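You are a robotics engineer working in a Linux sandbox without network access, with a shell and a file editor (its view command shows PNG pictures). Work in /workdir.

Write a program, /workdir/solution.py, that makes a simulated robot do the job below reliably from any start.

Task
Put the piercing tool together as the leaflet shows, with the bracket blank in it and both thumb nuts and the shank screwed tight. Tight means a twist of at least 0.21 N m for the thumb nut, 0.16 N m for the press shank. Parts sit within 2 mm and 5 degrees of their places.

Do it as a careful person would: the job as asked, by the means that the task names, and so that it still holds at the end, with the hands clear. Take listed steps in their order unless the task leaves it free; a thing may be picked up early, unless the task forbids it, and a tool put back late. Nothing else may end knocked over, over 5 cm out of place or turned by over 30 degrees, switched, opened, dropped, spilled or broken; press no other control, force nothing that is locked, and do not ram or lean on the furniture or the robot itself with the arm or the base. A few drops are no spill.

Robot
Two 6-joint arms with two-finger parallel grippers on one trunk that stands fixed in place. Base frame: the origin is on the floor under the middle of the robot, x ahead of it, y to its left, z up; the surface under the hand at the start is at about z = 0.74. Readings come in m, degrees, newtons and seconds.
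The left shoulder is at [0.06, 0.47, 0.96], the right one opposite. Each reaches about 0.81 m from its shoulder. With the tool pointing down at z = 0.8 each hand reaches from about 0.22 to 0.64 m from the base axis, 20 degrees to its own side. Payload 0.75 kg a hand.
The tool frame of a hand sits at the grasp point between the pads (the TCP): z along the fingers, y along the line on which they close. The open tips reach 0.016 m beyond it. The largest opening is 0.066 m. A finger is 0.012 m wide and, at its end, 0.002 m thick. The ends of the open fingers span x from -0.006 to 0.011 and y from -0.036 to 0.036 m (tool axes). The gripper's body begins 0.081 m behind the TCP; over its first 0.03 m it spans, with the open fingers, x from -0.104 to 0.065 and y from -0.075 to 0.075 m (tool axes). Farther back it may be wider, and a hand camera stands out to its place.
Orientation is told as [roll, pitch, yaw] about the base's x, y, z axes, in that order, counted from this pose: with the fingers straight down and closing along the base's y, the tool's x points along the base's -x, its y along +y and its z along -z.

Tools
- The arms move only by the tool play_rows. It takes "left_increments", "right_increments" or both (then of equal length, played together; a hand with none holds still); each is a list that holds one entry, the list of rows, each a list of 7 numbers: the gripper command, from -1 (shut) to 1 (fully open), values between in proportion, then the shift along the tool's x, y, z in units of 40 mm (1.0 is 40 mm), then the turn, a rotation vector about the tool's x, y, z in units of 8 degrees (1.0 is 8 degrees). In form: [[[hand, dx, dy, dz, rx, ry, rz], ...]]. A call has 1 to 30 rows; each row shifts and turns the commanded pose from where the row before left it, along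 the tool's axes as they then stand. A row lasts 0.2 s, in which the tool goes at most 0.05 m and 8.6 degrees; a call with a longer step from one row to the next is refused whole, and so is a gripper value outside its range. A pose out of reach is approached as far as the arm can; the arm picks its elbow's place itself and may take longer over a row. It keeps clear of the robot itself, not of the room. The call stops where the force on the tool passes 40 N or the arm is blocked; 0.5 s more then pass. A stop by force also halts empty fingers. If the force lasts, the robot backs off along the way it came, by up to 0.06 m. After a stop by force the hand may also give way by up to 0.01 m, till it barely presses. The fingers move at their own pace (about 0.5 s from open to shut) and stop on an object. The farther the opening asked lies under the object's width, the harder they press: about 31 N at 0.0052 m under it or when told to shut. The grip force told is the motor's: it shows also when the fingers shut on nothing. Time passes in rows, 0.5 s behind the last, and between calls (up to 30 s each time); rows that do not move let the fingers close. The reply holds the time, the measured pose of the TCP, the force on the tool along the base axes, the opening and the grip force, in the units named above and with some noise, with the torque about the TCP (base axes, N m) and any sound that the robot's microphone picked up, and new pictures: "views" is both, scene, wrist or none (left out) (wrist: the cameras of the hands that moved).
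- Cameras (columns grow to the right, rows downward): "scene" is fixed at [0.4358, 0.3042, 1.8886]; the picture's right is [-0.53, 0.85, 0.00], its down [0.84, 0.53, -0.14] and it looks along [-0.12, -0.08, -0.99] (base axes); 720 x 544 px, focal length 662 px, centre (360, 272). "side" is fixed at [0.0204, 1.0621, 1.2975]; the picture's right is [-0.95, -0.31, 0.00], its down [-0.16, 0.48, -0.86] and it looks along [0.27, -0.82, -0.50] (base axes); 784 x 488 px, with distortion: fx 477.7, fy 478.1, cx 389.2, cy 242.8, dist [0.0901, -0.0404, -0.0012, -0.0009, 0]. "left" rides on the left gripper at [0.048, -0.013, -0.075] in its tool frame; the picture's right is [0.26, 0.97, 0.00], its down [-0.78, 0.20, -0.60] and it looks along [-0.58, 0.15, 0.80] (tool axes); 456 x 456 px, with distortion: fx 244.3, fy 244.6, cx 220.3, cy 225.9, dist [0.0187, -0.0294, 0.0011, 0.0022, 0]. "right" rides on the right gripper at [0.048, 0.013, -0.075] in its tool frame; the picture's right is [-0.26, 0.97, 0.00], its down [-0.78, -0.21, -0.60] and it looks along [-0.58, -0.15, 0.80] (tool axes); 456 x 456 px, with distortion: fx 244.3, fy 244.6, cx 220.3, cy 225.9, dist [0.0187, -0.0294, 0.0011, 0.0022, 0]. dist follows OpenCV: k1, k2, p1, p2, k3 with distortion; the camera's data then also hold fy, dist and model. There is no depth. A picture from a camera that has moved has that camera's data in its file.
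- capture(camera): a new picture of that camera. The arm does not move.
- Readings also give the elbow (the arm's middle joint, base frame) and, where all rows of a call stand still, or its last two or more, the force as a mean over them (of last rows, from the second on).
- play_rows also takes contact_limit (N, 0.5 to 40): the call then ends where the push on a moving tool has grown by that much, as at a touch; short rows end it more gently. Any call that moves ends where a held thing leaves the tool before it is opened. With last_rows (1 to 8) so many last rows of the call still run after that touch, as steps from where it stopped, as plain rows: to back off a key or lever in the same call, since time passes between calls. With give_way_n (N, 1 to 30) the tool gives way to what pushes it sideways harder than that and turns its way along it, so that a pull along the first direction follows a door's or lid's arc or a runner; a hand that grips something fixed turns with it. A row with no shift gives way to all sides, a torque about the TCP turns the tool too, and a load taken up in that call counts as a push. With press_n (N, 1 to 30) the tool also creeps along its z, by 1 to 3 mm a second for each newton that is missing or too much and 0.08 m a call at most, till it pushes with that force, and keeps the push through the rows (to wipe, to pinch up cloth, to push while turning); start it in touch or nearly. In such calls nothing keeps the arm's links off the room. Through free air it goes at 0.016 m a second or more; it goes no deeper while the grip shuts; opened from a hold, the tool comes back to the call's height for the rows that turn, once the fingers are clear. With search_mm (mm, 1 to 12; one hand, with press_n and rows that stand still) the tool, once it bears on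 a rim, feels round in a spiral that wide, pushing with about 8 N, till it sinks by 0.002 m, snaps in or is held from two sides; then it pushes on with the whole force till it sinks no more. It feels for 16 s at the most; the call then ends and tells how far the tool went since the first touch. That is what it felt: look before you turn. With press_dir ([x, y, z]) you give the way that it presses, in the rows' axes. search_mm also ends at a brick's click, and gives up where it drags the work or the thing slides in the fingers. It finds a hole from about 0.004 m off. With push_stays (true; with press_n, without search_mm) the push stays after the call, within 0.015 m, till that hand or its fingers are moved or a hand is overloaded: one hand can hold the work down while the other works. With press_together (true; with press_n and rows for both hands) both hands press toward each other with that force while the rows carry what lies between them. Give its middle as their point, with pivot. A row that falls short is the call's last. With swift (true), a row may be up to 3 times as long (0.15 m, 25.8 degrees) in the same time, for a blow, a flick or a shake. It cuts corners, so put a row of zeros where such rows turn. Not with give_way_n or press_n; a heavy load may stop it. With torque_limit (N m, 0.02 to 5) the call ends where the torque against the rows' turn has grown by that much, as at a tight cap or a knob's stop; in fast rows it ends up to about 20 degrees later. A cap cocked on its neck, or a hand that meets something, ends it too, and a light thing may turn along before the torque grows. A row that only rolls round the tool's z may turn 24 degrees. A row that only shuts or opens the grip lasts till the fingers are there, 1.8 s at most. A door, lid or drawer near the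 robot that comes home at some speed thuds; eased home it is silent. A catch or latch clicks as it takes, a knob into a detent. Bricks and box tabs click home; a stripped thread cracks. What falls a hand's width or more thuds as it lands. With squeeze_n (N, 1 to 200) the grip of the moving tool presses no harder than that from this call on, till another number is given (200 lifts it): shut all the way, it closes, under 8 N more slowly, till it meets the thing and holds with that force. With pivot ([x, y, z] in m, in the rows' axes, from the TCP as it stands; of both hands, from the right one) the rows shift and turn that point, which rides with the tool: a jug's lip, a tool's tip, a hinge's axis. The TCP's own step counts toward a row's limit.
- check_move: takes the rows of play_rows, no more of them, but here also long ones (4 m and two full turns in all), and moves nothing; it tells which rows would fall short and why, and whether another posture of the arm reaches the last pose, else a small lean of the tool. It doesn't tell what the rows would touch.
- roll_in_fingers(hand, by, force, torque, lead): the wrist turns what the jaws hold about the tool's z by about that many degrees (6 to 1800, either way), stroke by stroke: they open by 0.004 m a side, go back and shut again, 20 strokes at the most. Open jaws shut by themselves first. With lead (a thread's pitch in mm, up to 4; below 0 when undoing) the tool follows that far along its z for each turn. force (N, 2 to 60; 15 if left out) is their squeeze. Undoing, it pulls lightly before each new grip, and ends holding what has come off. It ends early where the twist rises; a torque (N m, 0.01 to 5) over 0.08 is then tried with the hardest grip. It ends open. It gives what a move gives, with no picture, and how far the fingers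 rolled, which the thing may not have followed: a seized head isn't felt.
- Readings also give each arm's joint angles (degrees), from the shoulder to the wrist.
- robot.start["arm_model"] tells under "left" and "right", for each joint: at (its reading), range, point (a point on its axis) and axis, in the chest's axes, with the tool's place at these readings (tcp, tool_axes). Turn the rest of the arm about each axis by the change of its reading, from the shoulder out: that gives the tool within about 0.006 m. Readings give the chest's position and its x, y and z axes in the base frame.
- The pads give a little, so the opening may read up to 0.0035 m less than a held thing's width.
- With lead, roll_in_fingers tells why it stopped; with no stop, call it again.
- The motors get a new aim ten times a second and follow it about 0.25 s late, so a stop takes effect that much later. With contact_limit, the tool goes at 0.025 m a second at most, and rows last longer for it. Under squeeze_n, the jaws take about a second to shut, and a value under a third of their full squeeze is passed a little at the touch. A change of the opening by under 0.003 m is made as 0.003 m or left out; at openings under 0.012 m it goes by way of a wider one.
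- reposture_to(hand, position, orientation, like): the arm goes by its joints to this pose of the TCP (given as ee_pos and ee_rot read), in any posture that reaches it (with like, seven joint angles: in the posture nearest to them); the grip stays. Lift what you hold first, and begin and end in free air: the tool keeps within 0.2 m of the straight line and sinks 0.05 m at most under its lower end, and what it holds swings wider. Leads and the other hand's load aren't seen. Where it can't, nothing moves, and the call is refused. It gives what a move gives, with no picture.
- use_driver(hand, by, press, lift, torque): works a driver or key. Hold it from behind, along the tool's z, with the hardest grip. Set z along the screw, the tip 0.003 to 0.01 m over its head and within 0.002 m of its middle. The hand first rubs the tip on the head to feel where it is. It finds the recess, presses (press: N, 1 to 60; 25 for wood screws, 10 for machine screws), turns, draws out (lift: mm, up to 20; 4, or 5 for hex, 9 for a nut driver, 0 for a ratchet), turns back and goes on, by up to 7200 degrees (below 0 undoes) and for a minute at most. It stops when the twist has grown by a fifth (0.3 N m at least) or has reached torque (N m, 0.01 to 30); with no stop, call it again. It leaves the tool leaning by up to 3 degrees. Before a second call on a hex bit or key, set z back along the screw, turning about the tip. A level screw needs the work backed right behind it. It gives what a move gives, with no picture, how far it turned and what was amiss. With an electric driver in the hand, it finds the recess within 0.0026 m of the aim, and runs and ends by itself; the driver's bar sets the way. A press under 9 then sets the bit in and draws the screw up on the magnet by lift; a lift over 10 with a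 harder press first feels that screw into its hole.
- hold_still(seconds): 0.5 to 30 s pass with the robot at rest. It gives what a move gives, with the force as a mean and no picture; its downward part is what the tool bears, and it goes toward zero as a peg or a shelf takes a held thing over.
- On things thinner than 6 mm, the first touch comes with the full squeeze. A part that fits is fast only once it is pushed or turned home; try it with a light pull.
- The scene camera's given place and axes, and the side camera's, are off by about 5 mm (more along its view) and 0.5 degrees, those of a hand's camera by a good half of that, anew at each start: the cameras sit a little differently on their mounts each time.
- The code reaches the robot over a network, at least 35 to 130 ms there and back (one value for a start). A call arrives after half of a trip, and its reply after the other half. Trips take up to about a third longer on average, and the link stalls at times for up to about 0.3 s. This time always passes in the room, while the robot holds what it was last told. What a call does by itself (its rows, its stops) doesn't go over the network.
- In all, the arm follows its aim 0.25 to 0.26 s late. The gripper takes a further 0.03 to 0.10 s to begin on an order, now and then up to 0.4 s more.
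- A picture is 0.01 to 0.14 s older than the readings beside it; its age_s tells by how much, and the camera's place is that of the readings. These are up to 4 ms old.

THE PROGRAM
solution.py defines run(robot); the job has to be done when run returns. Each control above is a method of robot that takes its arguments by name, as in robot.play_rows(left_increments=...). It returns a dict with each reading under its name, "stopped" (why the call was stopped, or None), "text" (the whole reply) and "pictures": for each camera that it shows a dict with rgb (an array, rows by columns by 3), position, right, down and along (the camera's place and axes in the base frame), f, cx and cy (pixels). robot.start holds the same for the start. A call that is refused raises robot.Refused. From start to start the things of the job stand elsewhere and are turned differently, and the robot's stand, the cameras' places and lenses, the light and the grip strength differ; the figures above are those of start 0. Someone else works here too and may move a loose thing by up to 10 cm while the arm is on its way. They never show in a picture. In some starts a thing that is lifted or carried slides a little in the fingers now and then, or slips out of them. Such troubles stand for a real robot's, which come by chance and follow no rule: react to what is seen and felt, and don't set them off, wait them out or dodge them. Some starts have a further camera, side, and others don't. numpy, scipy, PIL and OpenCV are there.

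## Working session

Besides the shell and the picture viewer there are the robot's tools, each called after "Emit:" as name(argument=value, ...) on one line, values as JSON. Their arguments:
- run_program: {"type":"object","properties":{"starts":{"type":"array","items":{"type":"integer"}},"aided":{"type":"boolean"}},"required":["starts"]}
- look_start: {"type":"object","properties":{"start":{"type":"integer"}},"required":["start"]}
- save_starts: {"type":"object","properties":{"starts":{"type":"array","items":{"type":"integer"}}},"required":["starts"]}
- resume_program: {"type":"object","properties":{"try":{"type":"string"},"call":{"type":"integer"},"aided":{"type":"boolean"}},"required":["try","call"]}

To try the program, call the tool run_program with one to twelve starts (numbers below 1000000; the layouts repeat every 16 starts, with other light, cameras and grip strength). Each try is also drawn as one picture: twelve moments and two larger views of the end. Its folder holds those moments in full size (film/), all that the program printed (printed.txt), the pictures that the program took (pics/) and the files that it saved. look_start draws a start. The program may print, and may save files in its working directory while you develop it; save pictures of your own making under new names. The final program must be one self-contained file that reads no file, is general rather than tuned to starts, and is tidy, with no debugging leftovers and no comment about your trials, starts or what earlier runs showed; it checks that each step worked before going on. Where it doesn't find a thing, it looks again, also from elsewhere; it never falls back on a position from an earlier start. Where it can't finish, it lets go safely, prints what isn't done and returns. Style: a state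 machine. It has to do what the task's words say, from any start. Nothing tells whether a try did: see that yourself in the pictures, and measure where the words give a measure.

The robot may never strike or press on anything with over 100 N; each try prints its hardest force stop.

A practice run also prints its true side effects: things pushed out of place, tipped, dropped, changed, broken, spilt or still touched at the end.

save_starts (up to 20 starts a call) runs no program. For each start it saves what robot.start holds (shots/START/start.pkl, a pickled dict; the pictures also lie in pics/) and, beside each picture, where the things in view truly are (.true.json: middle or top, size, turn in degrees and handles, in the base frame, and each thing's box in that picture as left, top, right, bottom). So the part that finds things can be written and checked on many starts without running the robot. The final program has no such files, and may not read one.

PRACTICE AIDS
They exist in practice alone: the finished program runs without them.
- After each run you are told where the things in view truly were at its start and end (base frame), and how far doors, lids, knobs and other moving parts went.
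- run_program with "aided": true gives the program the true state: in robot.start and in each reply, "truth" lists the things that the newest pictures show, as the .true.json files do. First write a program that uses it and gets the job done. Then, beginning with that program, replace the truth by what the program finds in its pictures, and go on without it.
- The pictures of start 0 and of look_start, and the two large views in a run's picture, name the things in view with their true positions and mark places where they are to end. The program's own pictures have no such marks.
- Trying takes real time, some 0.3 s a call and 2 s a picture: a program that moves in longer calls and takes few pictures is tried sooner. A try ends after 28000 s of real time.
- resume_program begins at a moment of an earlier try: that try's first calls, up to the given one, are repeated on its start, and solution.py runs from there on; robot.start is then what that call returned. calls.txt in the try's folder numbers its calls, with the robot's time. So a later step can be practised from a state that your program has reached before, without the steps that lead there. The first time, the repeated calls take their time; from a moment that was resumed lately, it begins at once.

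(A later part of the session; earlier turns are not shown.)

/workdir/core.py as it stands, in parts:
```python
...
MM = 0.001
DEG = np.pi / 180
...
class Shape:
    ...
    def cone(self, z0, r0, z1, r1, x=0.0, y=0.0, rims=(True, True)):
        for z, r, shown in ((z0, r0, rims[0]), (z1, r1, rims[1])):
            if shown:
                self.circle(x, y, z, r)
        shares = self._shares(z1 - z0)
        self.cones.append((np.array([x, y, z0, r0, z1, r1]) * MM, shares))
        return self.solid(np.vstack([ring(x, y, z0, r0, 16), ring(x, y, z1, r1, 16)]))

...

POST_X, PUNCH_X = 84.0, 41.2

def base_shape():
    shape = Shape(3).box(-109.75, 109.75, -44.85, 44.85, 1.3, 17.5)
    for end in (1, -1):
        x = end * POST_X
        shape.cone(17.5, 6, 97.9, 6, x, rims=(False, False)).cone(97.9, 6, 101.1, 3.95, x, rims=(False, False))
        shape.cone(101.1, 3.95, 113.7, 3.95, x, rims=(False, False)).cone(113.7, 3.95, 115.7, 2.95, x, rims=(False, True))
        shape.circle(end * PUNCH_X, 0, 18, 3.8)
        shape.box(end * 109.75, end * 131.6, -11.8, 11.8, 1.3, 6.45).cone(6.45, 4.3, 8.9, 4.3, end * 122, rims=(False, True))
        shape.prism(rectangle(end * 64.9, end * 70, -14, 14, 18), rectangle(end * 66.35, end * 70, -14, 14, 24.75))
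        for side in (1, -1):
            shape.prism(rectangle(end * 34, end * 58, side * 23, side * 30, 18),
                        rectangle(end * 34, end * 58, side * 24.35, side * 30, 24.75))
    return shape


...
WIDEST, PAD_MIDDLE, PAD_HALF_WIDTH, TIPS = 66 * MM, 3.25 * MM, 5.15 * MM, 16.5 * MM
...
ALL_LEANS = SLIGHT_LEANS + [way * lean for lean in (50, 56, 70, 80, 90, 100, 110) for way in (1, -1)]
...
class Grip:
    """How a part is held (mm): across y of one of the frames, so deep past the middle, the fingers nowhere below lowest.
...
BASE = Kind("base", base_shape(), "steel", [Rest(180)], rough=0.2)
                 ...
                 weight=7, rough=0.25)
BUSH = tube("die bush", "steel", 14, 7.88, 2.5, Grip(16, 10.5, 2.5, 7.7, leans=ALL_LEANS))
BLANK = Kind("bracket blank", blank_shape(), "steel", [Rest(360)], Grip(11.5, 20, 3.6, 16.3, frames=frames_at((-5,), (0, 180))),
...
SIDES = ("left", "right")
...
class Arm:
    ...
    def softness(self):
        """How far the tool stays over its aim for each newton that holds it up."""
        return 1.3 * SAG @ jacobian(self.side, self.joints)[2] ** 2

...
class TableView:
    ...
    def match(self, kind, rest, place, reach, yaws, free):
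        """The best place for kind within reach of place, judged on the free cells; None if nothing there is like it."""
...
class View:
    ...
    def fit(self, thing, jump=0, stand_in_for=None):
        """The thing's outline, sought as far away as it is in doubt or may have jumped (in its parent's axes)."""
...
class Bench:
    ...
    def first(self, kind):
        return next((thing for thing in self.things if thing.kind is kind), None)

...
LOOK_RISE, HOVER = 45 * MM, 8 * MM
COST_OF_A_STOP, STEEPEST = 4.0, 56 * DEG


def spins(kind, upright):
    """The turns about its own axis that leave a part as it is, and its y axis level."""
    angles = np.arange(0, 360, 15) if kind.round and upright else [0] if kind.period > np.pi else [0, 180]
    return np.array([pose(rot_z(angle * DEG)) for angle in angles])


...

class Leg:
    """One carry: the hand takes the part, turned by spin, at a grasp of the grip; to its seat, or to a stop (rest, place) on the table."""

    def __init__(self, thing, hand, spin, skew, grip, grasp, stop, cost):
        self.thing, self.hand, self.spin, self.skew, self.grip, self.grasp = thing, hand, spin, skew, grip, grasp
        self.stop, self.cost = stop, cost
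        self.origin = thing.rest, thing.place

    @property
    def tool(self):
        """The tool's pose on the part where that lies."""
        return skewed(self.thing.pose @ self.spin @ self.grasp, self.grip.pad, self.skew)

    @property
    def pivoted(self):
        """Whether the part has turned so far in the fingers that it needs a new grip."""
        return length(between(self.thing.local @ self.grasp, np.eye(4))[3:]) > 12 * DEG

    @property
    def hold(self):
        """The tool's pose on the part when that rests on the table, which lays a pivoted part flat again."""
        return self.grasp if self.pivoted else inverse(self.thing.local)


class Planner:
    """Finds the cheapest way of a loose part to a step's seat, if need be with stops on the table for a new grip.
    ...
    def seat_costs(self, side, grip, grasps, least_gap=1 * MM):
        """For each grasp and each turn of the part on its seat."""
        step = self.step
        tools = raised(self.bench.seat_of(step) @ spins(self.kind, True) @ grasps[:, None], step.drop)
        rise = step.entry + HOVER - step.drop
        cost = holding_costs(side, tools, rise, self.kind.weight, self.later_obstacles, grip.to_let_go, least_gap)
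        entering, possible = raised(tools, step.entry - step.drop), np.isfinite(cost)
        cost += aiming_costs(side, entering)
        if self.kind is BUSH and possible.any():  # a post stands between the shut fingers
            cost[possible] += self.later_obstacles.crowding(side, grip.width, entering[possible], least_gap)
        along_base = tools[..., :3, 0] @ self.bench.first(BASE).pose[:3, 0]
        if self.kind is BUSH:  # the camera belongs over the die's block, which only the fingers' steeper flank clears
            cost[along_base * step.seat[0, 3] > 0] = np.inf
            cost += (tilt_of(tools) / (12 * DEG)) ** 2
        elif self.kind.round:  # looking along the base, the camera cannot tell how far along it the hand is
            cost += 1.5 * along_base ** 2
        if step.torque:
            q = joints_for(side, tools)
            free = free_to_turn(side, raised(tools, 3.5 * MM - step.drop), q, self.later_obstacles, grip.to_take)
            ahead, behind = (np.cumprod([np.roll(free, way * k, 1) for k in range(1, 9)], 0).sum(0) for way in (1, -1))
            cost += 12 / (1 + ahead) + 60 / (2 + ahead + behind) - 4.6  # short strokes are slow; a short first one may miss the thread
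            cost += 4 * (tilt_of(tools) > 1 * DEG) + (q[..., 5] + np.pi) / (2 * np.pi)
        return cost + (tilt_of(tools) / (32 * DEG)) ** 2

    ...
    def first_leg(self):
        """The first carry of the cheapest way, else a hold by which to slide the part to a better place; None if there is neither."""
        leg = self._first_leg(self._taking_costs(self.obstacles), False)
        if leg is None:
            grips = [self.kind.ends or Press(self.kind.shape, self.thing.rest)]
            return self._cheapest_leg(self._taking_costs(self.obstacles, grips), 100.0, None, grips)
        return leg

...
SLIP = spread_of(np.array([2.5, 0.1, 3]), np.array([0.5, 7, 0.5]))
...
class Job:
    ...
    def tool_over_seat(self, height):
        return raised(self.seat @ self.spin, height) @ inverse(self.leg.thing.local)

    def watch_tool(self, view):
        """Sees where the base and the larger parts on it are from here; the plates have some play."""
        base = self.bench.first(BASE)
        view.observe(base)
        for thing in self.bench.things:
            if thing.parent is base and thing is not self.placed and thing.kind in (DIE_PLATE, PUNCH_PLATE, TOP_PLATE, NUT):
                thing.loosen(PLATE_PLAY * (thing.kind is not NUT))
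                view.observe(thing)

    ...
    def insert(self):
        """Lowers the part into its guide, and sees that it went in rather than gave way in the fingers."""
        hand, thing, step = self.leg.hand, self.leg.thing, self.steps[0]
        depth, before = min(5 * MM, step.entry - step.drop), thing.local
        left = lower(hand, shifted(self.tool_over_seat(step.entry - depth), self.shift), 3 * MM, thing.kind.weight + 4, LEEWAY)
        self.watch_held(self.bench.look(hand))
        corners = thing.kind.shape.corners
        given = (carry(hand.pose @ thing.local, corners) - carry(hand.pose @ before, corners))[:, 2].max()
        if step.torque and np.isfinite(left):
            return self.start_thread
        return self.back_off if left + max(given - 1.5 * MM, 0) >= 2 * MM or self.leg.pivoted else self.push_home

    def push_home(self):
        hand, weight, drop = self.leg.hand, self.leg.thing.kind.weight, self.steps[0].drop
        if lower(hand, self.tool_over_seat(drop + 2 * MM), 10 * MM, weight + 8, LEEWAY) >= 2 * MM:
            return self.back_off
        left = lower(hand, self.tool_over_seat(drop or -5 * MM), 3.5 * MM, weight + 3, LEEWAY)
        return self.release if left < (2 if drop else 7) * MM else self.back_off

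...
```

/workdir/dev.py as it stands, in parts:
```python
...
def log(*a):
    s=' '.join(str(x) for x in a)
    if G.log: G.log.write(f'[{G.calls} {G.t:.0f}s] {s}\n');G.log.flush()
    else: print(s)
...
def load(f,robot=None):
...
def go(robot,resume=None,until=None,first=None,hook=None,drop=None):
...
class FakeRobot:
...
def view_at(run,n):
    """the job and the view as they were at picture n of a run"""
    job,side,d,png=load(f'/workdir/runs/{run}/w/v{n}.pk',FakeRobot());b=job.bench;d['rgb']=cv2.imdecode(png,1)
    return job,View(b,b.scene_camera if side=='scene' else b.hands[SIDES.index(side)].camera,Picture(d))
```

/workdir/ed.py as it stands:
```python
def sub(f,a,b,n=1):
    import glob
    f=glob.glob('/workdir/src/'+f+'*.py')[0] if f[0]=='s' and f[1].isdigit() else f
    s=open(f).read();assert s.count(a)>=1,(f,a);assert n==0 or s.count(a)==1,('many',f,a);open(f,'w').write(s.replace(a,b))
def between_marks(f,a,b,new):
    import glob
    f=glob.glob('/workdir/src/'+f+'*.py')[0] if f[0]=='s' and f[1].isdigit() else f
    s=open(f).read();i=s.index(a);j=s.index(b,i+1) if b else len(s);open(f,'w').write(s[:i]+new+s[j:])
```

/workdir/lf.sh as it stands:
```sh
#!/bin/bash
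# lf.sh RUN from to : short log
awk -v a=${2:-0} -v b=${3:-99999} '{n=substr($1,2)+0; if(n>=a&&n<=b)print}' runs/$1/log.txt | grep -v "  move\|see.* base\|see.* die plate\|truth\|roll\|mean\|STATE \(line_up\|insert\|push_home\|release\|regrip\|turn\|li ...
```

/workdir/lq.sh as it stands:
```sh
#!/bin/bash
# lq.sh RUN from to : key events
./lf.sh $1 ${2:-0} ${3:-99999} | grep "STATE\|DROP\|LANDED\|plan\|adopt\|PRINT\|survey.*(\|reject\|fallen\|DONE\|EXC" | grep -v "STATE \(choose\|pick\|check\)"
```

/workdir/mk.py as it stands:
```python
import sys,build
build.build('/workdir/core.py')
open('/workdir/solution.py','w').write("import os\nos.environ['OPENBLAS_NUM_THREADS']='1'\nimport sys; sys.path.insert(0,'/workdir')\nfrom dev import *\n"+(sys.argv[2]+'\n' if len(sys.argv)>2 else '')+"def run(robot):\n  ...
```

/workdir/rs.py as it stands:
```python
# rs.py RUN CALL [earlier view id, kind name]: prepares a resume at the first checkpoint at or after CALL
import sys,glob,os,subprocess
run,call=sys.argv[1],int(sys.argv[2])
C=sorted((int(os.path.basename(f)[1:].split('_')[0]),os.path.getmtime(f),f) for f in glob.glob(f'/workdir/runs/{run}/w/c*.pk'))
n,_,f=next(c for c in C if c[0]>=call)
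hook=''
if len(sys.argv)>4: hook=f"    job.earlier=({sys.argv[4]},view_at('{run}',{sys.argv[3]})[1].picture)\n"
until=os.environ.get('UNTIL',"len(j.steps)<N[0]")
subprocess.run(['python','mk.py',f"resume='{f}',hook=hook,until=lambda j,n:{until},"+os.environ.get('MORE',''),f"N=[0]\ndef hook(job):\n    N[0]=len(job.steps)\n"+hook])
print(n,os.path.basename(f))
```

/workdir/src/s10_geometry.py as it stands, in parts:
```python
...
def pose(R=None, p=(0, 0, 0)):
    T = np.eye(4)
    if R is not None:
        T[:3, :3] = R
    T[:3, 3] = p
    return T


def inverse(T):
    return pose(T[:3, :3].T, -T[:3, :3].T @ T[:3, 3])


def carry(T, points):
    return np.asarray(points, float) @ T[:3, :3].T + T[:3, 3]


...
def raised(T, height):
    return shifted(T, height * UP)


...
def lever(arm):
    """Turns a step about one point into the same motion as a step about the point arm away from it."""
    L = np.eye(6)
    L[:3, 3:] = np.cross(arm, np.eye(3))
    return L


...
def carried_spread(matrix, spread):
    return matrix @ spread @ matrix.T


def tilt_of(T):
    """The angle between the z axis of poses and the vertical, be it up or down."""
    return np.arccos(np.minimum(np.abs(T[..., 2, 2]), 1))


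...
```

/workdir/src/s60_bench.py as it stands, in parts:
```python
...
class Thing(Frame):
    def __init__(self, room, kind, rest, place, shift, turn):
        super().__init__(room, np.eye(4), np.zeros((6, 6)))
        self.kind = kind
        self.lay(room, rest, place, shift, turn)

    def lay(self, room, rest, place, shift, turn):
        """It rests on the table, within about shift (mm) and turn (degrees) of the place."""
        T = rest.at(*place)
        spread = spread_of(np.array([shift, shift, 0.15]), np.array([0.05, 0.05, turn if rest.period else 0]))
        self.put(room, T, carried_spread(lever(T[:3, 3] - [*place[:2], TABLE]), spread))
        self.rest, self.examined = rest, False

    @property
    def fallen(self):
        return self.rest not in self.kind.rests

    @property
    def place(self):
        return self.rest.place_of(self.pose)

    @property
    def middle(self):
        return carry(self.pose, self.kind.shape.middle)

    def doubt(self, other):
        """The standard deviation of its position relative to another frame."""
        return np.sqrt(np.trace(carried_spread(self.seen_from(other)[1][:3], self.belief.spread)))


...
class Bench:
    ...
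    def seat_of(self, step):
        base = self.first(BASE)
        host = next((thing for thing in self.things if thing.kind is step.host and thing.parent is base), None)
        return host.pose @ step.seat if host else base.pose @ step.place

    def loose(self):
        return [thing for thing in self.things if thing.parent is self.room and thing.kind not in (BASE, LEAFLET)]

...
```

```bash
cd /workdir && cat > t_bush.py <<'E'
from dev import *
import dev,re
dev.log=lambda *a:None
run=sys.argv[1]
L=open(f'runs/{run}/log.txt').read().split('\n')
ev=[]
for i,l in enumerate(L):
    m=re.match(r'\[(\d+) \d+s\] STATE (back_off|push_home) die bush on the (\w+)',l)
    if m and 'see' in L[i-1]: ev.append((int(m.group(1)),m.group(2),m.group(3)))
for n,st,side in ev[:int(sys.argv[2]) if len(sys.argv)>2 else 99]:
    try: job,v=view_at(run,n)
    except Exception as e: continue
    b=job.bench;h=job.leg.hand;t=job.leg.thing
    S0=inverse(job.seat)@t.pose
    job.watch_tool(v)
    S=inverse(job.seat)@t.pose
    o=v.fit(t,carried_spread(lever(t.local[:3,3]-job.leg.grip.pad),SLIP))
    C=inverse(job.seat)@v.camera.pose
    top=carry(C@o.pose,[0,0,.014]);eye=C[:3,3];ray=top-eye
    p=eye+ray*(.0262-eye[2])/ray[2]
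    G0=inverse(job.seat)@h.pose@inverse(job.leg.grasp)
    print(n,st[:4],side[0],h.side[0],'before',S0[:3,3]*1e3,'now',S[:3,3]*1e3,'axis',S[:2,2]/DEG,'| ray top',p[:2]*1e3,'fit z %.1f'%(top[2]*1e3),'nominal axis',G0[:2,2]/DEG,'foot',(p[:2]-.014*G0[:2,2])*1e3)
E
python t_bush.py 054_start114 40
```

```text
169 back r r before [-0.4  2.2 11.4] now [-0.6  1.7 11.6] axis [ 0.6 -0.4] | ray top [-0.4  1.6] fit z 25.2 nominal axis [-0.4  0.3] foot [-0.3  1.5]
184 back r r before [-0.5  2.1 11.7] now [-0.7  1.1 11.5] axis [ 0.4 -0. ] | ray top [-0.7  1.2] fit z 24.5 nominal axis [-0.5  0.9] foot [-0.6  1. ]
196 back r r before [ 0.1  1.9 11.4] now [-0.2  1.6 11.3] axis [ 0.3 -0.4] | ray top [-0.2  1.6] fit z 25.0 nominal axis [-0.2  0.7] foot [-0.2  1.4]
211 back r r before [-1.1  2.3 13.9] now [-1.2  1.9 13.8] axis [ 0.6 -0.2] | ray top [-1.1  1.9] fit z 28.6 nominal axis [-0.3  0.6] foot [-1.   1.8]
230 back r r before [-1.1  2.1 13.5] now [-1.2  1.8 13.4] axis [ 0.6 -0.4] | ray top [-0.9  1.5] fit z 26.3 nominal axis [-0.4  0.6] foot [-0.8  1.4]
281 back r r before [0.5 1.  9.4] now [0.3 0.6 9.4] axis [-0.1 -0.2] | ray top [0.  0.8] fit z 23.7 nominal axis [-0.5 -0. ] foot [0.2 0.8]
295 back r r before [-0.1  1.  10.1] now [0.1 0.3 9.9] axis [ 0.3 -0. ] | ray top [0.  0.5] fit z 24.1 nominal axis [0.  0.5] foot [0.  0.3]
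309 back r r before [-0.4  1.6 10.2] now [-0.3  0.8 10.3] axis [0.4 0.1] | ray top [-0.2  1. ] fit z 23.6 nominal axis [0.2 0.7] foot [-0.3  0.8]
322 back r r before [ 0.3  1.3 10.1] now [ 0.5  0.9 10. ] axis [ 0.  -0.1] | ray top [0.4 1. ] fit z 24.2 nominal axis [-0.1  0.8] foot [0.4 0.8]
335 back r r before [-0.6  1.7 10.9] now [-0.6  1.1 10.8] axis [ 0.3 -0.1] | ray top [-0.5  1.2] fit z 24.3 nominal axis [0.6 0.7] foot [-0.6  1. ]
355 back r r before [-0.3  1.2 10.7] now [-0.2  0.8 10.8] axis [ 0.3 -0.1] | ray top [-0.2  0.9] fit z 24.1 nominal axis [1.  0.4] foot [-0.4  0.8]
368 back r r before [ 0.4  1.3 10.5] now [ 0.2  0.9 10.6] axis [ 0.4 -0.2] | ray top [0.3 0.9] fit z 24.2 nominal axis [1.2 0.2] foot [-0.   0.9]
382 back r r before [-0.6  1.6 11.3] now [-0.7  1.2 11.2] axis [ 0.7 -0.1] | ray top [-0.6  1.4] fit z 23.8 nominal axis [1.4 0.3] foot [-1.   1.3]
394 back r r before [-0.5  1.4  9.9] now [-0.4  0.7  9.5] axis [0.5 0. ] | ray top [-0.4  0.9] fit z 21.9 nominal axis [7.2 0.3] foot [-2.1  0.9]
403 back r r before [ 0.1  2.  12.1] now [ 0.3  1.  11.8] axis [ 0.3 -0.2] | ray top [0.4 1.1] fit z 23.7 nominal axis [12.1 -0.2] foot [-2.5  1.1]
458 back r r before [-0.8  0.8 12.5] now [-0.7  0.3 12.6] axis [0.2 0.6] | ray top [-0.6  0.2] fit z 26.8 nominal axis [0.4 1.1] foot [-0.7 -0. ]
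472 back r r before [-0.3  1.  11.7] now [-0.3  0.7 11.8] axis [-0.1 -0.3] | ray top [-0.3  0.8] fit z 24.5 nominal axis [-1.3  0.2] foot [0.  0.8]
490 back r r before [-2.2  3.  12.6] now [-2.1  2.9 12.5] axis [ 0.6 -0.8] | ray top [-1.8  2.5] fit z 27.4 nominal axis [-0.4 -0. ] foot [-1.7  2.5]
510 back r r before [-1.1  0.5 12.7] now [-1.2  0.2 12.6] axis [ 0.8 -0.2] | ray top [-0.9  0.2] fit z 25.7 nominal axis [0.  0.5] foot [-0.9  0.1]
569 back r r before [-0.6  0.9 10. ] now [-0.6  0.5 10.1] axis [ 0.4 -0.2] | ray top [-0.7  0.5] fit z 25.4 nominal axis [-1.2 -1. ] foot [-0.4  0.8]
589 back r r before [-1.5  0.8  9.6] now [-1.6  0.6  9.4] axis [ 0.5 -0.4] | ray top [-2.6  0.8] fit z 21.2 nominal axis [-4.2 -1.1] foot [-1.6  1.1]
606 back r r before [-1.5  1.3 10.4] now [-1.6  0.7 10.2] axis [ 0.7 -0.6] | ray top [-2.2  0.7] fit z 22.1 nominal axis [-3.3 -1.2] foot [-1.4  1. ]
668 back r r before [0.5 0.5 9.9] now [0.3 0.  9.9] axis [ 0. -0.] | ray top [0.  0.3] fit z 24.4 nominal axis [-0.9  0.6] foot [0.3 0.2]
677 back r r before [ 3.5 -2.9 13.3] now [ 3.6 -3.5 13.3] axis [-0.3  0.1] | ray top [ 3.8 -3.4] fit z 24.5 nominal axis [-5.1  1.4] foot [ 5.1 -3.7]
699 back r r before [ 2.8 -3.8 12.7] now [ 2.7 -3.7 12.7] axis [-0.3  0.6] | ray top [ 2.8 -3.5] fit z 24.7 nominal axis [-5.1  1.1] foot [ 4.  -3.7]
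725 back r r before [ 2.5 -2.2 11.2] now [ 2.5 -2.5 11.3] axis [-0.4 -0.1] | ray top [ 2.6 -2.2] fit z 24.8 nominal axis [-5.4  0.1] foot [ 3.9 -2.3]
791 back r r before [-0.5  1.5 11.7] now [-0.2  1.4 11.8] axis [0.4 0. ] | ray top [-0.   1.4] fit z 25.2 nominal axis [ 3.4 -1.6] foot [-0.9  1.8]
810 back r r before [-1.3  2.7 12.5] now [-1.4  2.2 12.4] axis [ 0.7 -0.5] | ray top [-1.1  1.7] fit z 29.7 nominal axis [ 2.9 -2.5] foot [-1.8  2.3]
821 back r r before [-1.5  3.9 12.8] now [-1.5  3.6 12.6] axis [ 1. -1.] | ray top [-1.3  3.4] fit z 26.4 nominal axis [ 3.  -3.2] foot [-2.1  4.2]
838 back r r before [-0.9  2.7 12.3] now [-1.2  2.5 12.2] axis [ 0.9 -0.5] | ray top [-0.9  2. ] fit z 28.8 nominal axis [ 2.8 -3.1] foot [-1.6  2.7]
849 back r r before [-1.   1.9 12.1] now [-1.   1.4 12.1] axis [ 0.7 -0.2] | ray top [-0.8  1.2] fit z 27.0 nominal axis [ 2.4 -3.1] foot [-1.4  1.9]
863 back r r before [-1.2  1.2 11.9] now [-1.2  0.9 12.1] axis [ 0.4 -0.6] | ray top [-1.1  0.7] fit z 26.3 nominal axis [ 1.3 -4.2] foot [-1.4  1.8]
875 back r r before [-0.2  1.8 11.8] now [-0.3  1.1 11.8] axis [ 0.4 -0.3] | ray top [-0.2  1.3] fit z 25.0 nominal axis [ 1.  -4.1] foot [-0.4  2.3]
888 back r r before [-0.7  4.2 12.2] now [-0.8  3.8 12.2] axis [ 0.7 -0.7] | ray top [-0.6  3.7] fit z 25.9 nominal axis [ 1.1 -4.8] foot [-0.8  4.8]
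906 back r r before [ 0.1  1.4 11.3] now [ 0.1  0.9 11.5] axis [ 0.3 -0.4] | ray top [0.1 0.9] fit z 25.3 nominal axis [ 0.5 -4.7] foot [0.  2.1]
920 back r r before [-1.1  2.3 10.5] now [-1.2  0.7  9.6] axis [ 0.4 -0.1] | ray top [-0.5  0.5] fit z 24.3 nominal axis [ 9.8 -4.1] foot [-2.9  1.5]
934 back r r before [0.  0.7 9.5] now [ 0.  -0.   9.4] axis [-0.   0.1] | ray top [0. 0.] fit z 25.2 nominal axis [ 9.  -3.8] foot [-2.2  0.9]
946 back r r before [-0.1  0.7 10.2] now [-0.2  0.2 10.1] axis [0.  0.1] | ray top [0.  0.3] fit z 22.3 nominal axis [ 9.4 -4. ] foot [-2.2  1.2]
```

```bash
cd /workdir && python t_bush.py 051_start98 60 | cut -c1-140 | awk 'NR%2==0 || /push/'; grep -h "plan die bush" runs/054_*/log.txt runs/051_*/log.txt | grep -o "\(left\|right\) lean [-0-9]*" | sort | uniq -c | sort -k4n | tr '\n' ';'; grep -h "DONE die bush" runs/054_*/log.txt runs/051_*/log.txt | grep -o "misses [0-9]*" | sort | uniq -c | tr '\n' ';'
```

```text
312 back r r before [-0.8  1.5 10.4] now [-0.3  0.9 10.4] axis [ 0.7 -0. ] | ray top [-0.2  1.1] fit z 24.3 nominal axis [2.  1.1] foot [-0.
342 back r r before [-0.1  0.9 10.6] now [-0.3  0.2 10.7] axis [ 0.3 -0.1] | ray top [-0.5  0.3] fit z 24.5 nominal axis [2.3 1.2] foot [-1.
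417 back r r before [-1.   2.3 13.1] now [-1.1  1.8 13. ] axis [ 0.3 -0.1] | ray top [-0.9  1.5] fit z 30.1 nominal axis [1.7 0.8] foot [-1.
451 back r r before [ 0.4  1.4 12.6] now [ 0.3  0.8 12.8] axis [ 0.4 -0. ] | ray top [0.5 0.9] fit z 26.5 nominal axis [ 3.2 -0.3] foot [-0.
479 back r r before [-0.7  3.3 13.5] now [-1.   2.6 13.6] axis [ 0.8 -0.8] | ray top [-0.7  2. ] fit z 29.9 nominal axis [ 4.  -1.7] foot [-
506 back r r before [-1.   1.5 14.4] now [-1.   0.8 14.4] axis [ 0.5 -0.1] | ray top [-1.   0.4] fit z 27.4 nominal axis [ 3.9 -1.4] foot [-
537 back r r before [ 1.7  1.  10.2] now [ 1.5  0.4 10.5] axis [-0.2  0.2] | ray top [1.4 0.8] fit z 24.4 nominal axis [ 3.5 -0.8] foot [0.5
564 back r r before [-1.5  4.2 12.3] now [-1.5  3.7 12.4] axis [ 0.6 -0.7] | ray top [-1.5  3.6] fit z 23.6 nominal axis [-2.6 -2.5] foot [-
631 back r r before [-0.   1.2 10. ] now [ 0.   0.7 10.2] axis [ 0.2 -0.1] | ray top [0.1 0.8] fit z 24.1 nominal axis [ 5.6 -0.2] foot [-1.
709 back r r before [-0.5  1.8 10.2] now [-0.4  0.9  9.9] axis [0.5 0. ] | ray top [-0.4  1. ] fit z 23.9 nominal axis [7.2 0.3] foot [-2.1 
718 push r r before [ 1.8 -1.1  6.3] now [ 1.5 -0.7  6. ] axis [-0.3  0.2] | ray top [1.7 0.2] fit z 20.3 nominal axis [5.7 0.4] foot [0.3 0
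807 back l l before [ 1.3  1.1 11.4] now [ 1.   1.2 11.6] axis [-0.5  0.3] | ray top [1.  1.3] fit z 24.9 nominal axis [-0.4  0. ] foot [1.1
846 back l l before [0.7 1.  9.9] now [ 0.4  0.8 10.3] axis [-0.5 -0.5] | ray top [0.5 0.9] fit z 24.2 nominal axis [-0.9  0.6] foot [0.7 0.
876 back l l before [ 0.6  1.  10.3] now [ 0.5  0.9 10.8] axis [-0.5 -0.4] | ray top [0.5 1. ] fit z 24.7 nominal axis [-1.   1.3] foot [0.7
915 back l l before [ 0.8  0.8 11.9] now [ 0.7  0.9 12.3] axis [-0.4  0. ] | ray top [0.5 1.2] fit z 24.0 nominal axis [0.4 2.4] foot [0.5 0
977 push l l before [-0.6 -0.4  6.4] now [-0.7 -0.3  6.3] axis [0.2 0.2] | ray top [0.7 0.5] fit z 19.9 nominal axis [0.7 0.7] foot [0.5 0.3
      2 right lean -90;      1 left lean -20;      2 right lean -15;      1 right lean -10;      3 left lean -10;      3 left lean -6;     13 left lean -0;     19 left lean 3;      1 right lean 6;     15 left lean 6;      1 left lean 10;      3 right lean 15;      5 left lean 15;      2 left lean 20;     12 right lean 20;      8 right lean 26;      4 right lean 32;     31 misses 0;      4 misses 1;      1 misses 10;      2 misses 2;
```

```bash
cd /workdir && cat > t_bush2.py <<'E'
from dev import *
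import dev,re,glob
dev.log=lambda *a:None
for run in sys.argv[1:]:
  L=open(f'runs/{run}/log.txt').read().split('\n')
  k=0
  for i,l in enumerate(L):
    m=re.match(r'\[(\d+) \d+s\] STATE (back_off|push_home) die bush on the (\w+)',l)
    if m and 'see' in L[i-1]:
        n,st,side=int(m.group(1)),m.group(2),m.group(3)
        try: job,v=view_at(run,n)
        except Exception as e: continue
        b=job.bench;h=job.leg.hand;t=job.leg.thing
        job.watch_tool(v)
        S=inverse(job.seat)@t.pose
        if st=='back_off' and (S[2,3]>.0112 or k>3): continue
        k+=st=='back_off'
        end=1 if side=='right' else -1
        P=carry(inverse(h.pose)@b.first(BASE).pose,[end*.084,0,.1157])*1e3
        tips=carry(inverse(job.seat)@h.pose,[(x*MM,s*h.opening/2,TIPS) for x in(-1.9,8.4) for s in(1,-1)])*1e3
        print(run[2:3],run[9:],n,st[:4],h.side[0],'lean %.0f'%(tilt_of(h.pose)/DEG),S[:3,3]*1e3,'post',P,'tips z %.1f'%(tips[:,2].min()-12.2),'soft %.2f'%(h.softness()*1e3),'q2 %.0f'%(h.joints[2]/DEG))
E
python t_bush2.py $(cd runs; ls -d 054_* 051_start98 051_start96 051_start97 051_start10[0-3])
```

```text
1 100 95 push l lean 3 [0.4 0.2 7.5] post [-34.  -1. -68.] tips z 2.8 soft 1.25 q2 69
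1 100 148 push l lean 4 [-0.1  0.3  7.7] post [-34.9   0.  -68.9] tips z 2.6 soft 1.05 q2 91
1 101 109 push l lean 1 [ 0.1 -0.   7.5] post [-38.4  -0.5 -65.7] tips z 3.9 soft 1.39 q2 55
1 101 144 push l lean 4 [0.4 0.3 6.6] post [-34.4  -0.3 -66.8] tips z 4.6 soft 1.15 q2 81
1 102 104 push l lean 6 [-0.1 -0.3  6. ] post [-29.6  -0.4 -71.4] tips z 1.2 soft 1.36 q2 48
1 102 170 push l lean 4 [-0.3 -0.5  7.7] post [-34.   -0.5 -69.2] tips z 2.3 soft 1.09 q2 85
1 103 131 push l lean 0 [-0.1 -0.5  5.9] post [-39.5  -0.5 -67.4] tips z 1.5 soft 1.37 q2 56
1 103 170 push l lean 6 [-0.5 -0.5  7. ] post [-29.7  -0.2 -70.3] tips z 2.4 soft 1.14 q2 82
1 96 127 push l lean 4 [ 0.8 -0.1  7.5] post [-33.4  -0.4 -68.4] tips z 2.6 soft 1.06 q2 81
1 96 167 push l lean 4 [-0.2 -0.8  7.3] post [-33.5   0.5 -69.1] tips z 2.2 soft 0.82 q2 105
1 97 121 push l lean 3 [-0.3 -0.3  7.1] post [-35.5  -0.9 -66.8] tips z 3.8 soft 1.06 q2 82
1 97 166 push l lean 5 [-0.4  0.2  7.6] post [-30.4  -0.7 -69. ] tips z 2.8 soft 0.82 q2 107
1 98 302 back r lean 21 [0.3 0.9 9.6] post [ -8.7  -2.4 -72.3] tips z 5.4 soft 1.89 q2 35
1 98 312 back r lean 22 [-0.3  0.9 10.4] post [ -8.9  -2.6 -72.3] tips z 6.0 soft 1.90 q2 35
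1 98 326 back r lean 22 [-0.1  0.8 10.4] post [ -9.8  -2.8 -72.3] tips z 6.0 soft 1.90 q2 34
1 98 342 back r lean 22 [-0.3  0.2 10.7] post [ -9.   -2.2 -72.4] tips z 6.2 soft 1.90 q2 35
1 98 718 push r lean 26 [ 1.5 -0.7  6. ] post [  0.8   0.6 -76.2] tips z 1.2 soft 1.88 q2 46
1 98 977 push l lean 14 [-0.7 -0.3  6.3] post [-18.5   0.3 -73.8] tips z 2.4 soft 1.84 q2 31
4 114 281 back r lean 20 [0.3 0.6 9.4] post [ -9.8  -0.7 -72.2] tips z 4.9 soft 1.88 q2 35
4 114 295 back r lean 20 [0.1 0.3 9.9] post [ -9.3  -1.5 -72.3] tips z 4.9 soft 1.88 q2 34
4 114 309 back r lean 20 [-0.3  0.8 10.3] post [ -9.5  -1.2 -72.3] tips z 5.1 soft 1.88 q2 34
4 114 322 back r lean 20 [ 0.5  0.9 10. ] post [ -9.3  -1.9 -72.3] tips z 4.9 soft 1.88 q2 33
4 119 140 push l lean 0 [ 0.2 -0.3  6.2] post [-38.4   0.2 -67.4] tips z 1.8 soft 1.37 q2 56
4 119 193 push l lean 7 [-0.   0.3  6.7] post [-29.8   0.6 -70.5] tips z 2.6 soft 1.14 q2 83
4 120 98 push l lean 0 [0.1 0.3 7.1] post [-38.3  -1.1 -66.3] tips z 2.8 soft 1.37 q2 56
4 120 137 back l lean 25 [ 0.6  0.7 10.7] post [ -1.9   1.  -74.7] tips z 3.3 soft 1.11 q2 98
4 120 145 back l lean 30 [-0.1  0.3 11. ] post [  5.5   0.8 -75. ] tips z 2.8 soft 1.11 q2 100
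4 120 154 back l lean 29 [ 0.1  0.3 10.5] post [  4.3   1.  -75.2] tips z 2.7 soft 1.11 q2 99
4 120 164 back l lean 28 [ 0.2  0.2 10.7] post [  2.9   1.  -75.1] tips z 2.9 soft 1.11 q2 99
4 120 219 push l lean 4 [0.3 0.2 5.9] post [-34.9  -1.1 -71.4] tips z 0.4 soft 1.10 q2 85
4 121 105 push l lean 1 [0.7 0.6 7.8] post [-38.1  -2.4 -65.7] tips z 3.3 soft 1.37 q2 54
4 121 148 push l lean 10 [-0.8 -0.4  6.6] post [-24.1   1.6 -73.7] tips z 0.6 soft 1.09 q2 88
4 122 121 push l lean 1 [0.5 0.5 7. ] post [-37.2  -1.2 -68.4] tips z 1.3 soft 1.39 q2 50
4 122 155 back l lean 4 [ 0.4  0.6 11.1] post [-35.9  -0.6 -64.5] tips z 6.6 soft 1.08 q2 85
4 122 177 push l lean 4 [-0.9 -0.7  7.3] post [-34.7  -1.1 -68.2] tips z 2.9 soft 1.07 q2 85
4 123 98 push l lean 1 [ 0.7 -0.2  5.6] post [-36.7  -0.9 -68.6] tips z 1.0 soft 1.38 q2 56
4 123 147 back l lean 15 [ 0.3  0.6 10.5] post [-16.5   0.6 -72.8] tips z 3.1 soft 1.16 q2 89
4 123 158 back l lean 15 [-0.2 -0.1 10.1] post [-17.   -0.5 -73. ] tips z 2.5 soft 1.16 q2 89
4 123 172 back l lean 11 [ 1.6 -0.4  9.7] post [-22.8  -1.1 -73.7] tips z 0.6 soft 1.15 q2 87
4 123 184 back l lean 15 [ 0.6 -0.1 10.7] post [-17.3  -0.6 -73. ] tips z 2.6 soft 1.16 q2 89
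4 123 280 push l lean 26 [-0.9  0.1  8.3] post [  0.3  -1.2 -76.2] tips z 0.9 soft 1.15 q2 94
4 124 146 push l lean 7 [-0.2 -0.1  6.2] post [-29.2  -0.5 -72.6] tips z 0.1 soft 1.07 q2 78
4 124 176 push l lean 9 [-0.6  0.4  7.1] post [-51.1   0.9 -56.6] tips z 4.4 soft 0.83 q2 96
4 125 100 push l lean 3 [-0.2 -0.3  7.1] post [-35.2  -0.9 -67.6] tips z 2.8 soft 1.43 q2 52
4 125 138 push l lean 5 [-0.3  0.2  7.1] post [-46.6   1.1 -62.7] tips z 1.8 soft 1.10 q2 79
4 126 99 push r lean 6 [-0.   0.3  7.8] post [-31.5  -0.9 -68.9] tips z 3.4 soft 1.46 q2 59
4 126 173 push l lean 4 [-0.5 -0.3  6.6] post [-34.2  -0.9 -70. ] tips z 1.7 soft 1.42 q2 62
4 127 97 push l lean 1 [0.4 0.5 7.5] post [-38.   -0.1 -67. ] tips z 2.4 soft 1.35 q2 55
4 127 130 push l lean 4 [-0.   0.4  7. ] post [-35.6  -0.1 -69.3] tips z 2.0 soft 1.08 q2 84
```

```bash
cd /workdir && grep -n "\.drop\b" src/*.py | cut -c1-170; cat > e1.py <<'E'
from ed import *
sub('s25','POST_X, PUNCH_X = 84.0, 41.2','POST_X, POST_TOP, PUNCH_X = 84.0, 115.7, 41.2')
sub('s25','.cone(113.7, 3.95, 115.7, 2.95, x','.cone(113.7, 3.95, POST_TOP, 2.95, x')
sub('s27','Grip(16, 10.5, 2.5, 7.7, leans=ALL_LEANS)','Grip(16, 10.5, 2.5, 7.7, leans=ALL_LEANS + [28])')
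sub('s65','''COST_OF_A_STOP, STEEPEST = 4.0, 56 * DEG
''','''COST_OF_A_STOP, STEEPEST = 4.0, 56 * DEG
PALM = np.array([(-8, -3, 6, 11), (-72.3, -75.3, -75.3, -72.3)]) * MM  # x and z of the tool, as far as a post gets in between the fingers
''')
sub('s65','''class Leg:
''','''def held_off(seat, step, tools):
    """By how much the palm on the post beside a bush's seat keeps the hand over these poses."""
    if step.kind is not BUSH:
        return 0.0
    post = carry(seat @ inverse(step.place), np.array([np.sign(step.place[0, 3]) * POST_X, 0, POST_TOP]) * MM)
    x, _, z = np.einsum("...ji,...j->i...", tools[..., :3, :3], post - tools[..., :3, 3])
    return np.maximum(np.interp(x, *PALM) - z, 0) / np.cos(tilt_of(tools))


class Leg:
''')
sub('s65','''            cost += (tilt_of(tools) / (12 * DEG)) ** 2
''','''            short = held_off(self.bench.seat_of(step), step, tools)
            cost += np.where(short < 3.2 * MM, (short / (1.3 * MM)) ** 2, np.inf) + (tilt_of(tools) / (12 * DEG)) ** 2
''')
sub('s80','''    def watch_tool(self, view):''','''    @property
    def drop(self):
        """How high over its seat the held part is let go."""
        step = self.steps[0]
        return step.drop + min(held_off(self.seat, step, self.tool_over_seat(step.drop)), 2.5 * MM)

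    def watch_tool(self, view):''')
sub('s80','min(5 * MM, step.entry - step.drop), thing.local','min(5 * MM, step.entry - self.drop), thing.local')
sub('s80','self.leg.thing.kind.weight, self.steps[0].drop\n','self.leg.thing.kind.weight, self.drop\n')
E
python e1.py && python mk.py && grep -n "def seat_of" -A6 src/s60_bench.py && cat > t_x.py <<'E'
from dev import *
import dev,glob
for run,c in (('054_start114',99),('054_start120',100),('054_start123',100),('054_start124',150),('054_start126',60),('054_start121',110)):
    C=sorted((int(os.path.basename(f)[1:].split('_')[0]),f) for f in glob.glob(f'runs/{run}/w/c*_pick.pk'))
    n,f=next(x for x in C if x[0]>=c)
    job,_,_=load(f,FakeRobot());b=job.bench;step=job.steps[0];print(run,n,step.name)
    for t in b.loose():
        if t.kind is step.kind: Planner(b,t,step).first_leg()
    if run=='054_start114':
        t=job.leg.thing
        for st in job.steps[:2]:
          for side in SIDES:
            c=Planner(b,t,st).seat_costs(side,BUSH.grip,BUSH.grip.tools).min(1)
            print(st.name,side,[(l,round(float(x),1)) for l,x in zip(ALL_LEANS+[28],c) if np.isfinite(x)])
        tools=raised(b.seat_of(step)@spins(BUSH,True)@BUSH.grip.tools[:,None],step.drop)
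        k=Planner(b,t,step).seat_costs('right',BUSH.grip,BUSH.grip.tools)[-1].argmin()
        print([(l,round(float(x*1e3),1)) for l,x in zip(ALL_LEANS+[28],held_off(b.seat_of(step),step,tools)[:,k]) if 0<=l<45])
E
python t_x.py
```

```text
src/s27_kinds.py:130:        self.entry, self.drop, self.outside = entry * MM, drop * MM, np.sign(x) * outside * MM
src/s65_plan.py:102:        tools = raised(self.bench.seat_of(step) @ spins(self.kind, True) @ grasps[:, None], step.drop)
src/s65_plan.py:103:        rise = step.entry + HOVER - step.drop
src/s65_plan.py:105:        entering, possible = raised(tools, step.entry - step.drop), np.isfinite(cost)
src/s65_plan.py:117:            free = free_to_turn(side, raised(tools, 3.5 * MM - step.drop), q, self.later_obstacles, grip.to_take)
src/s80_job.py:424:        depth, before = min(5 * MM, step.entry - step.drop), thing.local
src/s80_job.py:434:        hand, weight, drop = self.leg.hand, self.leg.thing.kind.weight, self.steps[0].drop
src/s80_job.py:596:        height = np.clip(between(self.seat, thing.pose)[2], step.drop, step.entry)
173:    def seat_of(self, step):
174-        base = self.first(BASE)
175-        host = next((thing for thing in self.things if thing.kind is step.host and thing.parent is base), None)
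176-        return host.pose @ step.seat if host else base.pose @ step.place
177-
178-    def loose(self):
179-        return [thing for thing in self.things if thing.parent is self.room and thing.kind not in (BASE, LEAFLET)]
054_start114 103 die bush on the right
   plan die bush(349,85) right lean 26 cost 9.8 stop None
   plan die bush(612,-98) right lean 26 cost 11.5 stop None
die bush on the right left []
die bush on the right right [(20, 13.4), (26, 9.2), (32, 13.7), (38, 17.7), (44, 19.1), (28, 9.6)]
die bush on the left left [(15, 8.5), (20, 12.1), (26, 9.2), (32, 13.6), (38, 17.7), (28, 9.8)]
die bush on the left right []
[(0, 0.0), (3, 0.0), (6, 0.0), (10, 0.1), (15, 1.9), (20, 3.1), (26, 0.5), (32, 2.0), (38, 2.3), (44, 0.0), (28, 0.5)]
054_start120 108 die bush on the left
   plan die bush(548,27) left lean -20 cost 8.4 stop (0, array([545., 108.,   0.]))
054_start123 108 die bush on the left
   plan die bush(608,136) left lean 15 cost 7.1 stop None
   plan die bush(244,-129) left lean 15 cost 10.1 stop None
054_start124 156 die bush on the left
   plan die bush(211,599) left lean -10 cost 5.5 stop None
   plan die bush/(417,-39,3) right lean -90 cost 19.0 stop (1, array([ 479., -178.,  120.]))
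054_start126 71 die bush on the right
   plan die bush(264,-10) right lean 6 cost 2.7 stop None
   plan die bush(507,-25) right lean 10 cost 4.9 stop None
054_start121 116 die bush on the left
   plan die bush(393,-41) left lean 10 cost 3.0 stop None
```

```bash
cd /workdir && cat > e1.py <<'E'
from ed import *
sub('s27','leans=ALL_LEANS + [28])','leans=ALL_LEANS)')
sub('s65','(short / (1.3 * MM)) ** 2','(short / MM) ** 2')
E
python e1.py && UNTIL=False python rs.py 054_start114 99
```

```text
99 c99_choose.pk
```

Emit:
resume_program(try="054_start114", call=99)

```text
start 114: the program ran to its end; ended at 2878 s after 1802 calls; force stops 0; side effects: none; picture: runs/055_start114/film.png
truly, at the start (base frame, m): die plate middle [0.396, 0.257, 0.759], turned -103.0 degrees; bracket blank middle [0.517, 0.356, 0.75], turned -88.0 degrees; punch plate middle [0.704, 0.329, 0.745], turned 135.0 degrees; top plate middle [0.598, -0.355, 0.753], turned -25.0 degrees; die bush middle [0.616, -0.102, 0.747], turned 147.0 degrees; brass spacer middle [0.362, 0.002, 0.75], turned 46.0 degrees; die spring middle [0.525, 0.209, 0.759], turned -124.0 degrees; piercing punch middle [0.412, 0.052, 0.745], turned 74.0 degrees; die bush middle [0.352, 0.078, 0.747], turned -61.0 degrees; brass spacer middle [0.633, 0.214, 0.75], turned 27.0 degrees; die spring middle [0.618, 0.116, 0.759], turned -122.0 degrees; piercing punch middle [0.392, -0.176, 0.745], turned 103.0 degrees; thumb nut middle [0.444, -0.29, 0.747], turned -12.0 degrees; thumb nut middle [0.45, 0.121, 0.747], turned -177.0 degrees; press shank middle [0.396, -0.093, 0.753], turned 56.0 degrees
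truly, at the end (base frame, m): die plate middle [0.535, 0.005, 0.777], turned 90.0 degrees; bracket blank middle [0.536, 0.006, 0.782], turned -90.0 degrees; punch plate middle [0.536, 0.005, 0.821], turned 90.0 degrees; top plate middle [0.536, 0.006, 0.839], turned 90.0 degrees; die bush middle [0.536, 0.046, 0.765], turned -14.0 degrees; brass spacer middle [0.536, -0.079, 0.768], turned 21.0 degrees; die spring middle [0.536, -0.079, 0.797], turned -144.0 degrees; piercing punch middle [0.535, 0.046, 0.812], turned 81.0 degrees; die bush middle [0.536, -0.036, 0.765], turned -58.0 degrees; brass spacer middle [0.535, 0.089, 0.768], turned 86.0 degrees; die spring middle [0.536, 0.089, 0.797], turned -66.0 degrees; piercing punch middle [0.535, -0.036, 0.812], turned 98.0 degrees; thumb nut middle [0.535, -0.079, 0.848], turned 91.0 degrees; thumb nut middle [0.535, 0.089, 0.848], turned 170.0 degrees; press shank middle [0.535, 0.006, 0.863], turned -153.0 degrees
[221] Trouble: the die bush cannot be brought to its seat as it is held
[1901] The piercing tool is together, with the nuts and the shank tight.
end report ALL calls 1901 t 2878 cpu 106
```

```bash
cd /workdir && grep -h "DONE\|PRINT" runs/055_start114/log.txt | cut -c1-130; echo; grep -n "def held_off" -A8 src/s65_plan.py | head -12; grep -n "short / MM" src/s65_plan.py | cut -c1-80; for r in runs/054_*; do echo $r $(grep -h "DONE" $r/log.txt | awk '{for(i=1;i<=NF;i++){if($i=="tries")t=$(i+1); if($i=="misses")m=$(i+1)}; printf "%s/%s ",t,m}'); done
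```

```text
[169 297s] DONE die bush on the right tries 1 misses 2 strokes 0 [ 0. -0.  0.] tilt 0.1
[221 388s] PRINT Trouble: the die bush cannot be brought to its seat as it is held
[274 467s] DONE die bush on the left tries 4 misses 0 strokes 0 [0. 0. 0.] tilt 0.2
[309 520s] DONE bracket blank tries 1 misses 0 strokes 0 [0.  0.2 0. ] tilt 0.2
[352 592s] DONE brass spacer on the right tries 1 misses 0 strokes 0 [1.5 0.1 0. ] tilt 0.1
[406 673s] DONE brass spacer on the left tries 1 misses 0 strokes 0 [0.9 0.  0. ] tilt 0.1
[483 789s] DONE die spring on the right tries 2 misses 0 strokes 0 [1.5 0.1 0. ] tilt 0.1
[534 869s] DONE die spring on the left tries 1 misses 0 strokes 0 [ 1.2 -0.3  0. ] tilt 0.1
[583 954s] DONE punch plate tries 1 misses 0 strokes 0 [ 0.5 -0.5  0. ] tilt 0.1
[625 1013s] DONE piercing punch on the right tries 1 misses 0 strokes 0 [-0.5  0.2  0. ] tilt 0.3
[696 1124s] DONE piercing punch on the left tries 2 misses 0 strokes 0 [ 0.1 -0.1  0. ] tilt 0.3
[744 1204s] DONE top plate tries 1 misses 0 strokes 0 [0.5 0.5 0. ] tilt 0.1
[1105 1732s] DONE thumb nut on the right tries 2 misses 0 strokes 26 [0.3 0.  0. ] tilt 0.2
[1375 2124s] DONE thumb nut on the left tries 1 misses 0 strokes 18 [0.3 0.2 0. ] tilt 0.2
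[1898 2869s] DONE press shank tries 3 misses 1 strokes 34 [-0.7  1.   0. ] tilt 0.6
[1901 2878s] PRINT The piercing tool is together, with the nuts and the shank tight.

56:def held_off(seat, step, tools):
57-    """By how much the palm on the post beside a bush's seat keeps the hand over these poses."""
58-    if step.kind is not BUSH:
59-        return 0.0
60-    post = carry(seat @ inverse(step.place), np.array([np.sign(step.place[0, 3]) * POST_X, 0, POST_TOP]) * MM)
61-    x, _, z = np.einsum("...ji,...j->i...", tools[..., :3, :3], post - tools[..., :3, 3])
62-    return np.maximum(np.interp(x, *PALM) - z, 0) / np.cos(tilt_of(tools))
63-
64-
123:            cost += np.where(short < 3.2 * MM, (short / MM) ** 2, np.inf) + 
runs/054_start114 1/1
runs/054_start119 1/0 1/0 2/0 3/0 1/0 1/0 1/0 1/0 1/0 1/0 2/0 2/0 3/0 2/0 4/1
runs/054_start120 1/0 1/0 3/0 1/0 1/0 1/0 1/0 1/0 1/0 2/0 10/0 2/0 6/0 2/0 3/0
runs/054_start121 1/0 1/0 1/0 1/0 1/0 1/0 1/0 1/0 1/0 1/0 4/0 2/0 2/0 2/1 3/0
runs/054_start122 1/0 1/0 1/2 1/0 2/0 1/0 1/0 1/0 1/0 1/0 4/0 1/0 1/1 1/0 2/0
runs/054_start123 1/0 1/0 1/10 1/0 1/0 1/0 1/0 1/0 1/0 1/0 2/0 2/0 1/0 2/0 2/0
runs/054_start124 1/0 1/0 1/0 7/0 1/0 1/0 1/0 3/0 1/0 4/0 4/0 2/0 1/0 6/2 2/0
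runs/054_start125 1/0 1/0 1/0 1/0 1/0 1/0 1/0 1/0 1/0 1/0 2/0 2/0 1/0 3/0 3/0
runs/054_start126 1/0 1/0 2/1 1/0 4/0 1/0 1/0 1/0 1/0 1/0 2/0 1/0 1/0 2/0 2/0
runs/054_start127 1/0 1/0 1/0 1/0 1/0 1/0 1/0 1/0 1/0 1/0 2/0 2/0 1/0 2/0 2/0
```

```bash
cd /workdir && grep -n "DONE" runs/054_start120/log.txt | cut -c1-70 | sed -n '10,13p'; a=$(grep "DONE piercing punch on the right" runs/054_start120/log.txt | sed 's/\[\([0-9]*\).*/\1/'); b=$(grep "DONE piercing punch on the left" runs/054_start120/log.txt | sed 's/\[\([0-9]*\).*/\1/'); ./lq.sh 054_start120 $a $b | cut -c1-125 | head -60
```

```text
761:[555 942s] DONE piercing punch on the right tries 2 misses 0 strok
1041:[783 1446s] DONE piercing punch on the left tries 10 misses 0 str
1133:[856 1563s] DONE top plate tries 2 misses 0 strokes 0 [ 0.4 -0.5 
1556:[1195 2072s] DONE thumb nut on the right tries 6 misses 0 strokes
[555] DONE piercing punch on the right tries 2 misses 0 strokes 0 [-0.2 0.4 -0. ] tilt 0.1
[560] plan punch/(490,59,69) left SKEW lean -56 cost 20.9 stop None
[567] plan punch/(491,59,71) None
[567] plan punch/(491,59,71) left OTHER lean -64 cost 103.4 stop None
[575] STATE slide piercing punch on the left
[586] survey586 1.3s + punch/(521,49,63) - 
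[590] fallen590 piercing punch 112 1.0s [56.8 78.7 21.7]t30 [56.6 80.6 17.3]t60 [56.6 80.2 18.3]t45
[590] STATE look_closely piercing punch on the left
[597] adopt [58.1 85.1 5.1]t84 odds 1.15 [90.4 67.9 67.7]
[601] plan punch~84 z5(521,49,63) left OTHER SKEW lean -84 cost 26.0 stop (1, array([523., 240., 90.]))
[608] plan punch~84 z5(521,49,63) None
[608] plan punch~84 z5(521,49,63) left OTHER SKEW lean -64 cost 108.0 stop None
[614] STATE slide piercing punch on the left
[627] survey627 1.2s + punch/(521,48,60) - 
[631] fallen631 piercing punch 112 0.9s [58.2 81.9 12.4]t75 [56.6 77.9 21.7]t30 [57.9 85. 5.2]t84
[631] STATE look_closely piercing punch on the left
[638] adopt [59.1 84.4 5.2]t84 odds 1.15 [87.9 66.8 69.1]
[642] plan punch~84 z5(520,48,60) left OTHER SKEW lean -84 cost 26.1 stop (1, array([523., 240., 90.]))
[650] plan punch~84 z5(521,48,60) None
[650] plan punch~84 z5(521,48,60) left OTHER SKEW lean -47 cost 108.8 stop None
[657] STATE slide piercing punch on the left
[670] survey670 1.2s + punch/(518,45,78) - 
[674] fallen674 piercing punch 112 0.9s [62.6 79. 13.7]t60 [62.4 82. 6.7]t90 [62.3 80.6 5.2]t84
[674] STATE look_closely piercing punch on the left
[684] adopt [63.3 81.4 4.8]t84 odds 1.15 [59.8 60.8 93.6]
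[688] plan punch~84 z5(518,44,78) left lean -56 cost 16.7 stop None
[701] PRINT Trouble: stopped in row 4 (left hand): the held thing left the tool; the commanded pose is now the measured one
[701] STATE recover piercing punch on the left
[711] fallen711 piercing punch 112 1.0s [48.6 75.6 18.3]t45 [48.5 76.1 17.3]t60 [48. 80.6 6.7]t90
[711] STATE look_closely piercing punch on the left
[721] adopt [49.7 81.9 4.9]t84 odds 1.15 [59.2 64.9 93.5]
[725] plan punch~84 z5(518,58,82) left lean 70 cost 17.1 stop (1, array([523., 218., 90.]))
[738] STATE set_down piercing punch on the left
[751] plan punch/(525,216,90) left lean -44 cost 11.6 stop None
[783] DONE piercing punch on the left tries 10 misses 0 strokes 0 [-0. 0.1 0. ] tilt 0.1
```

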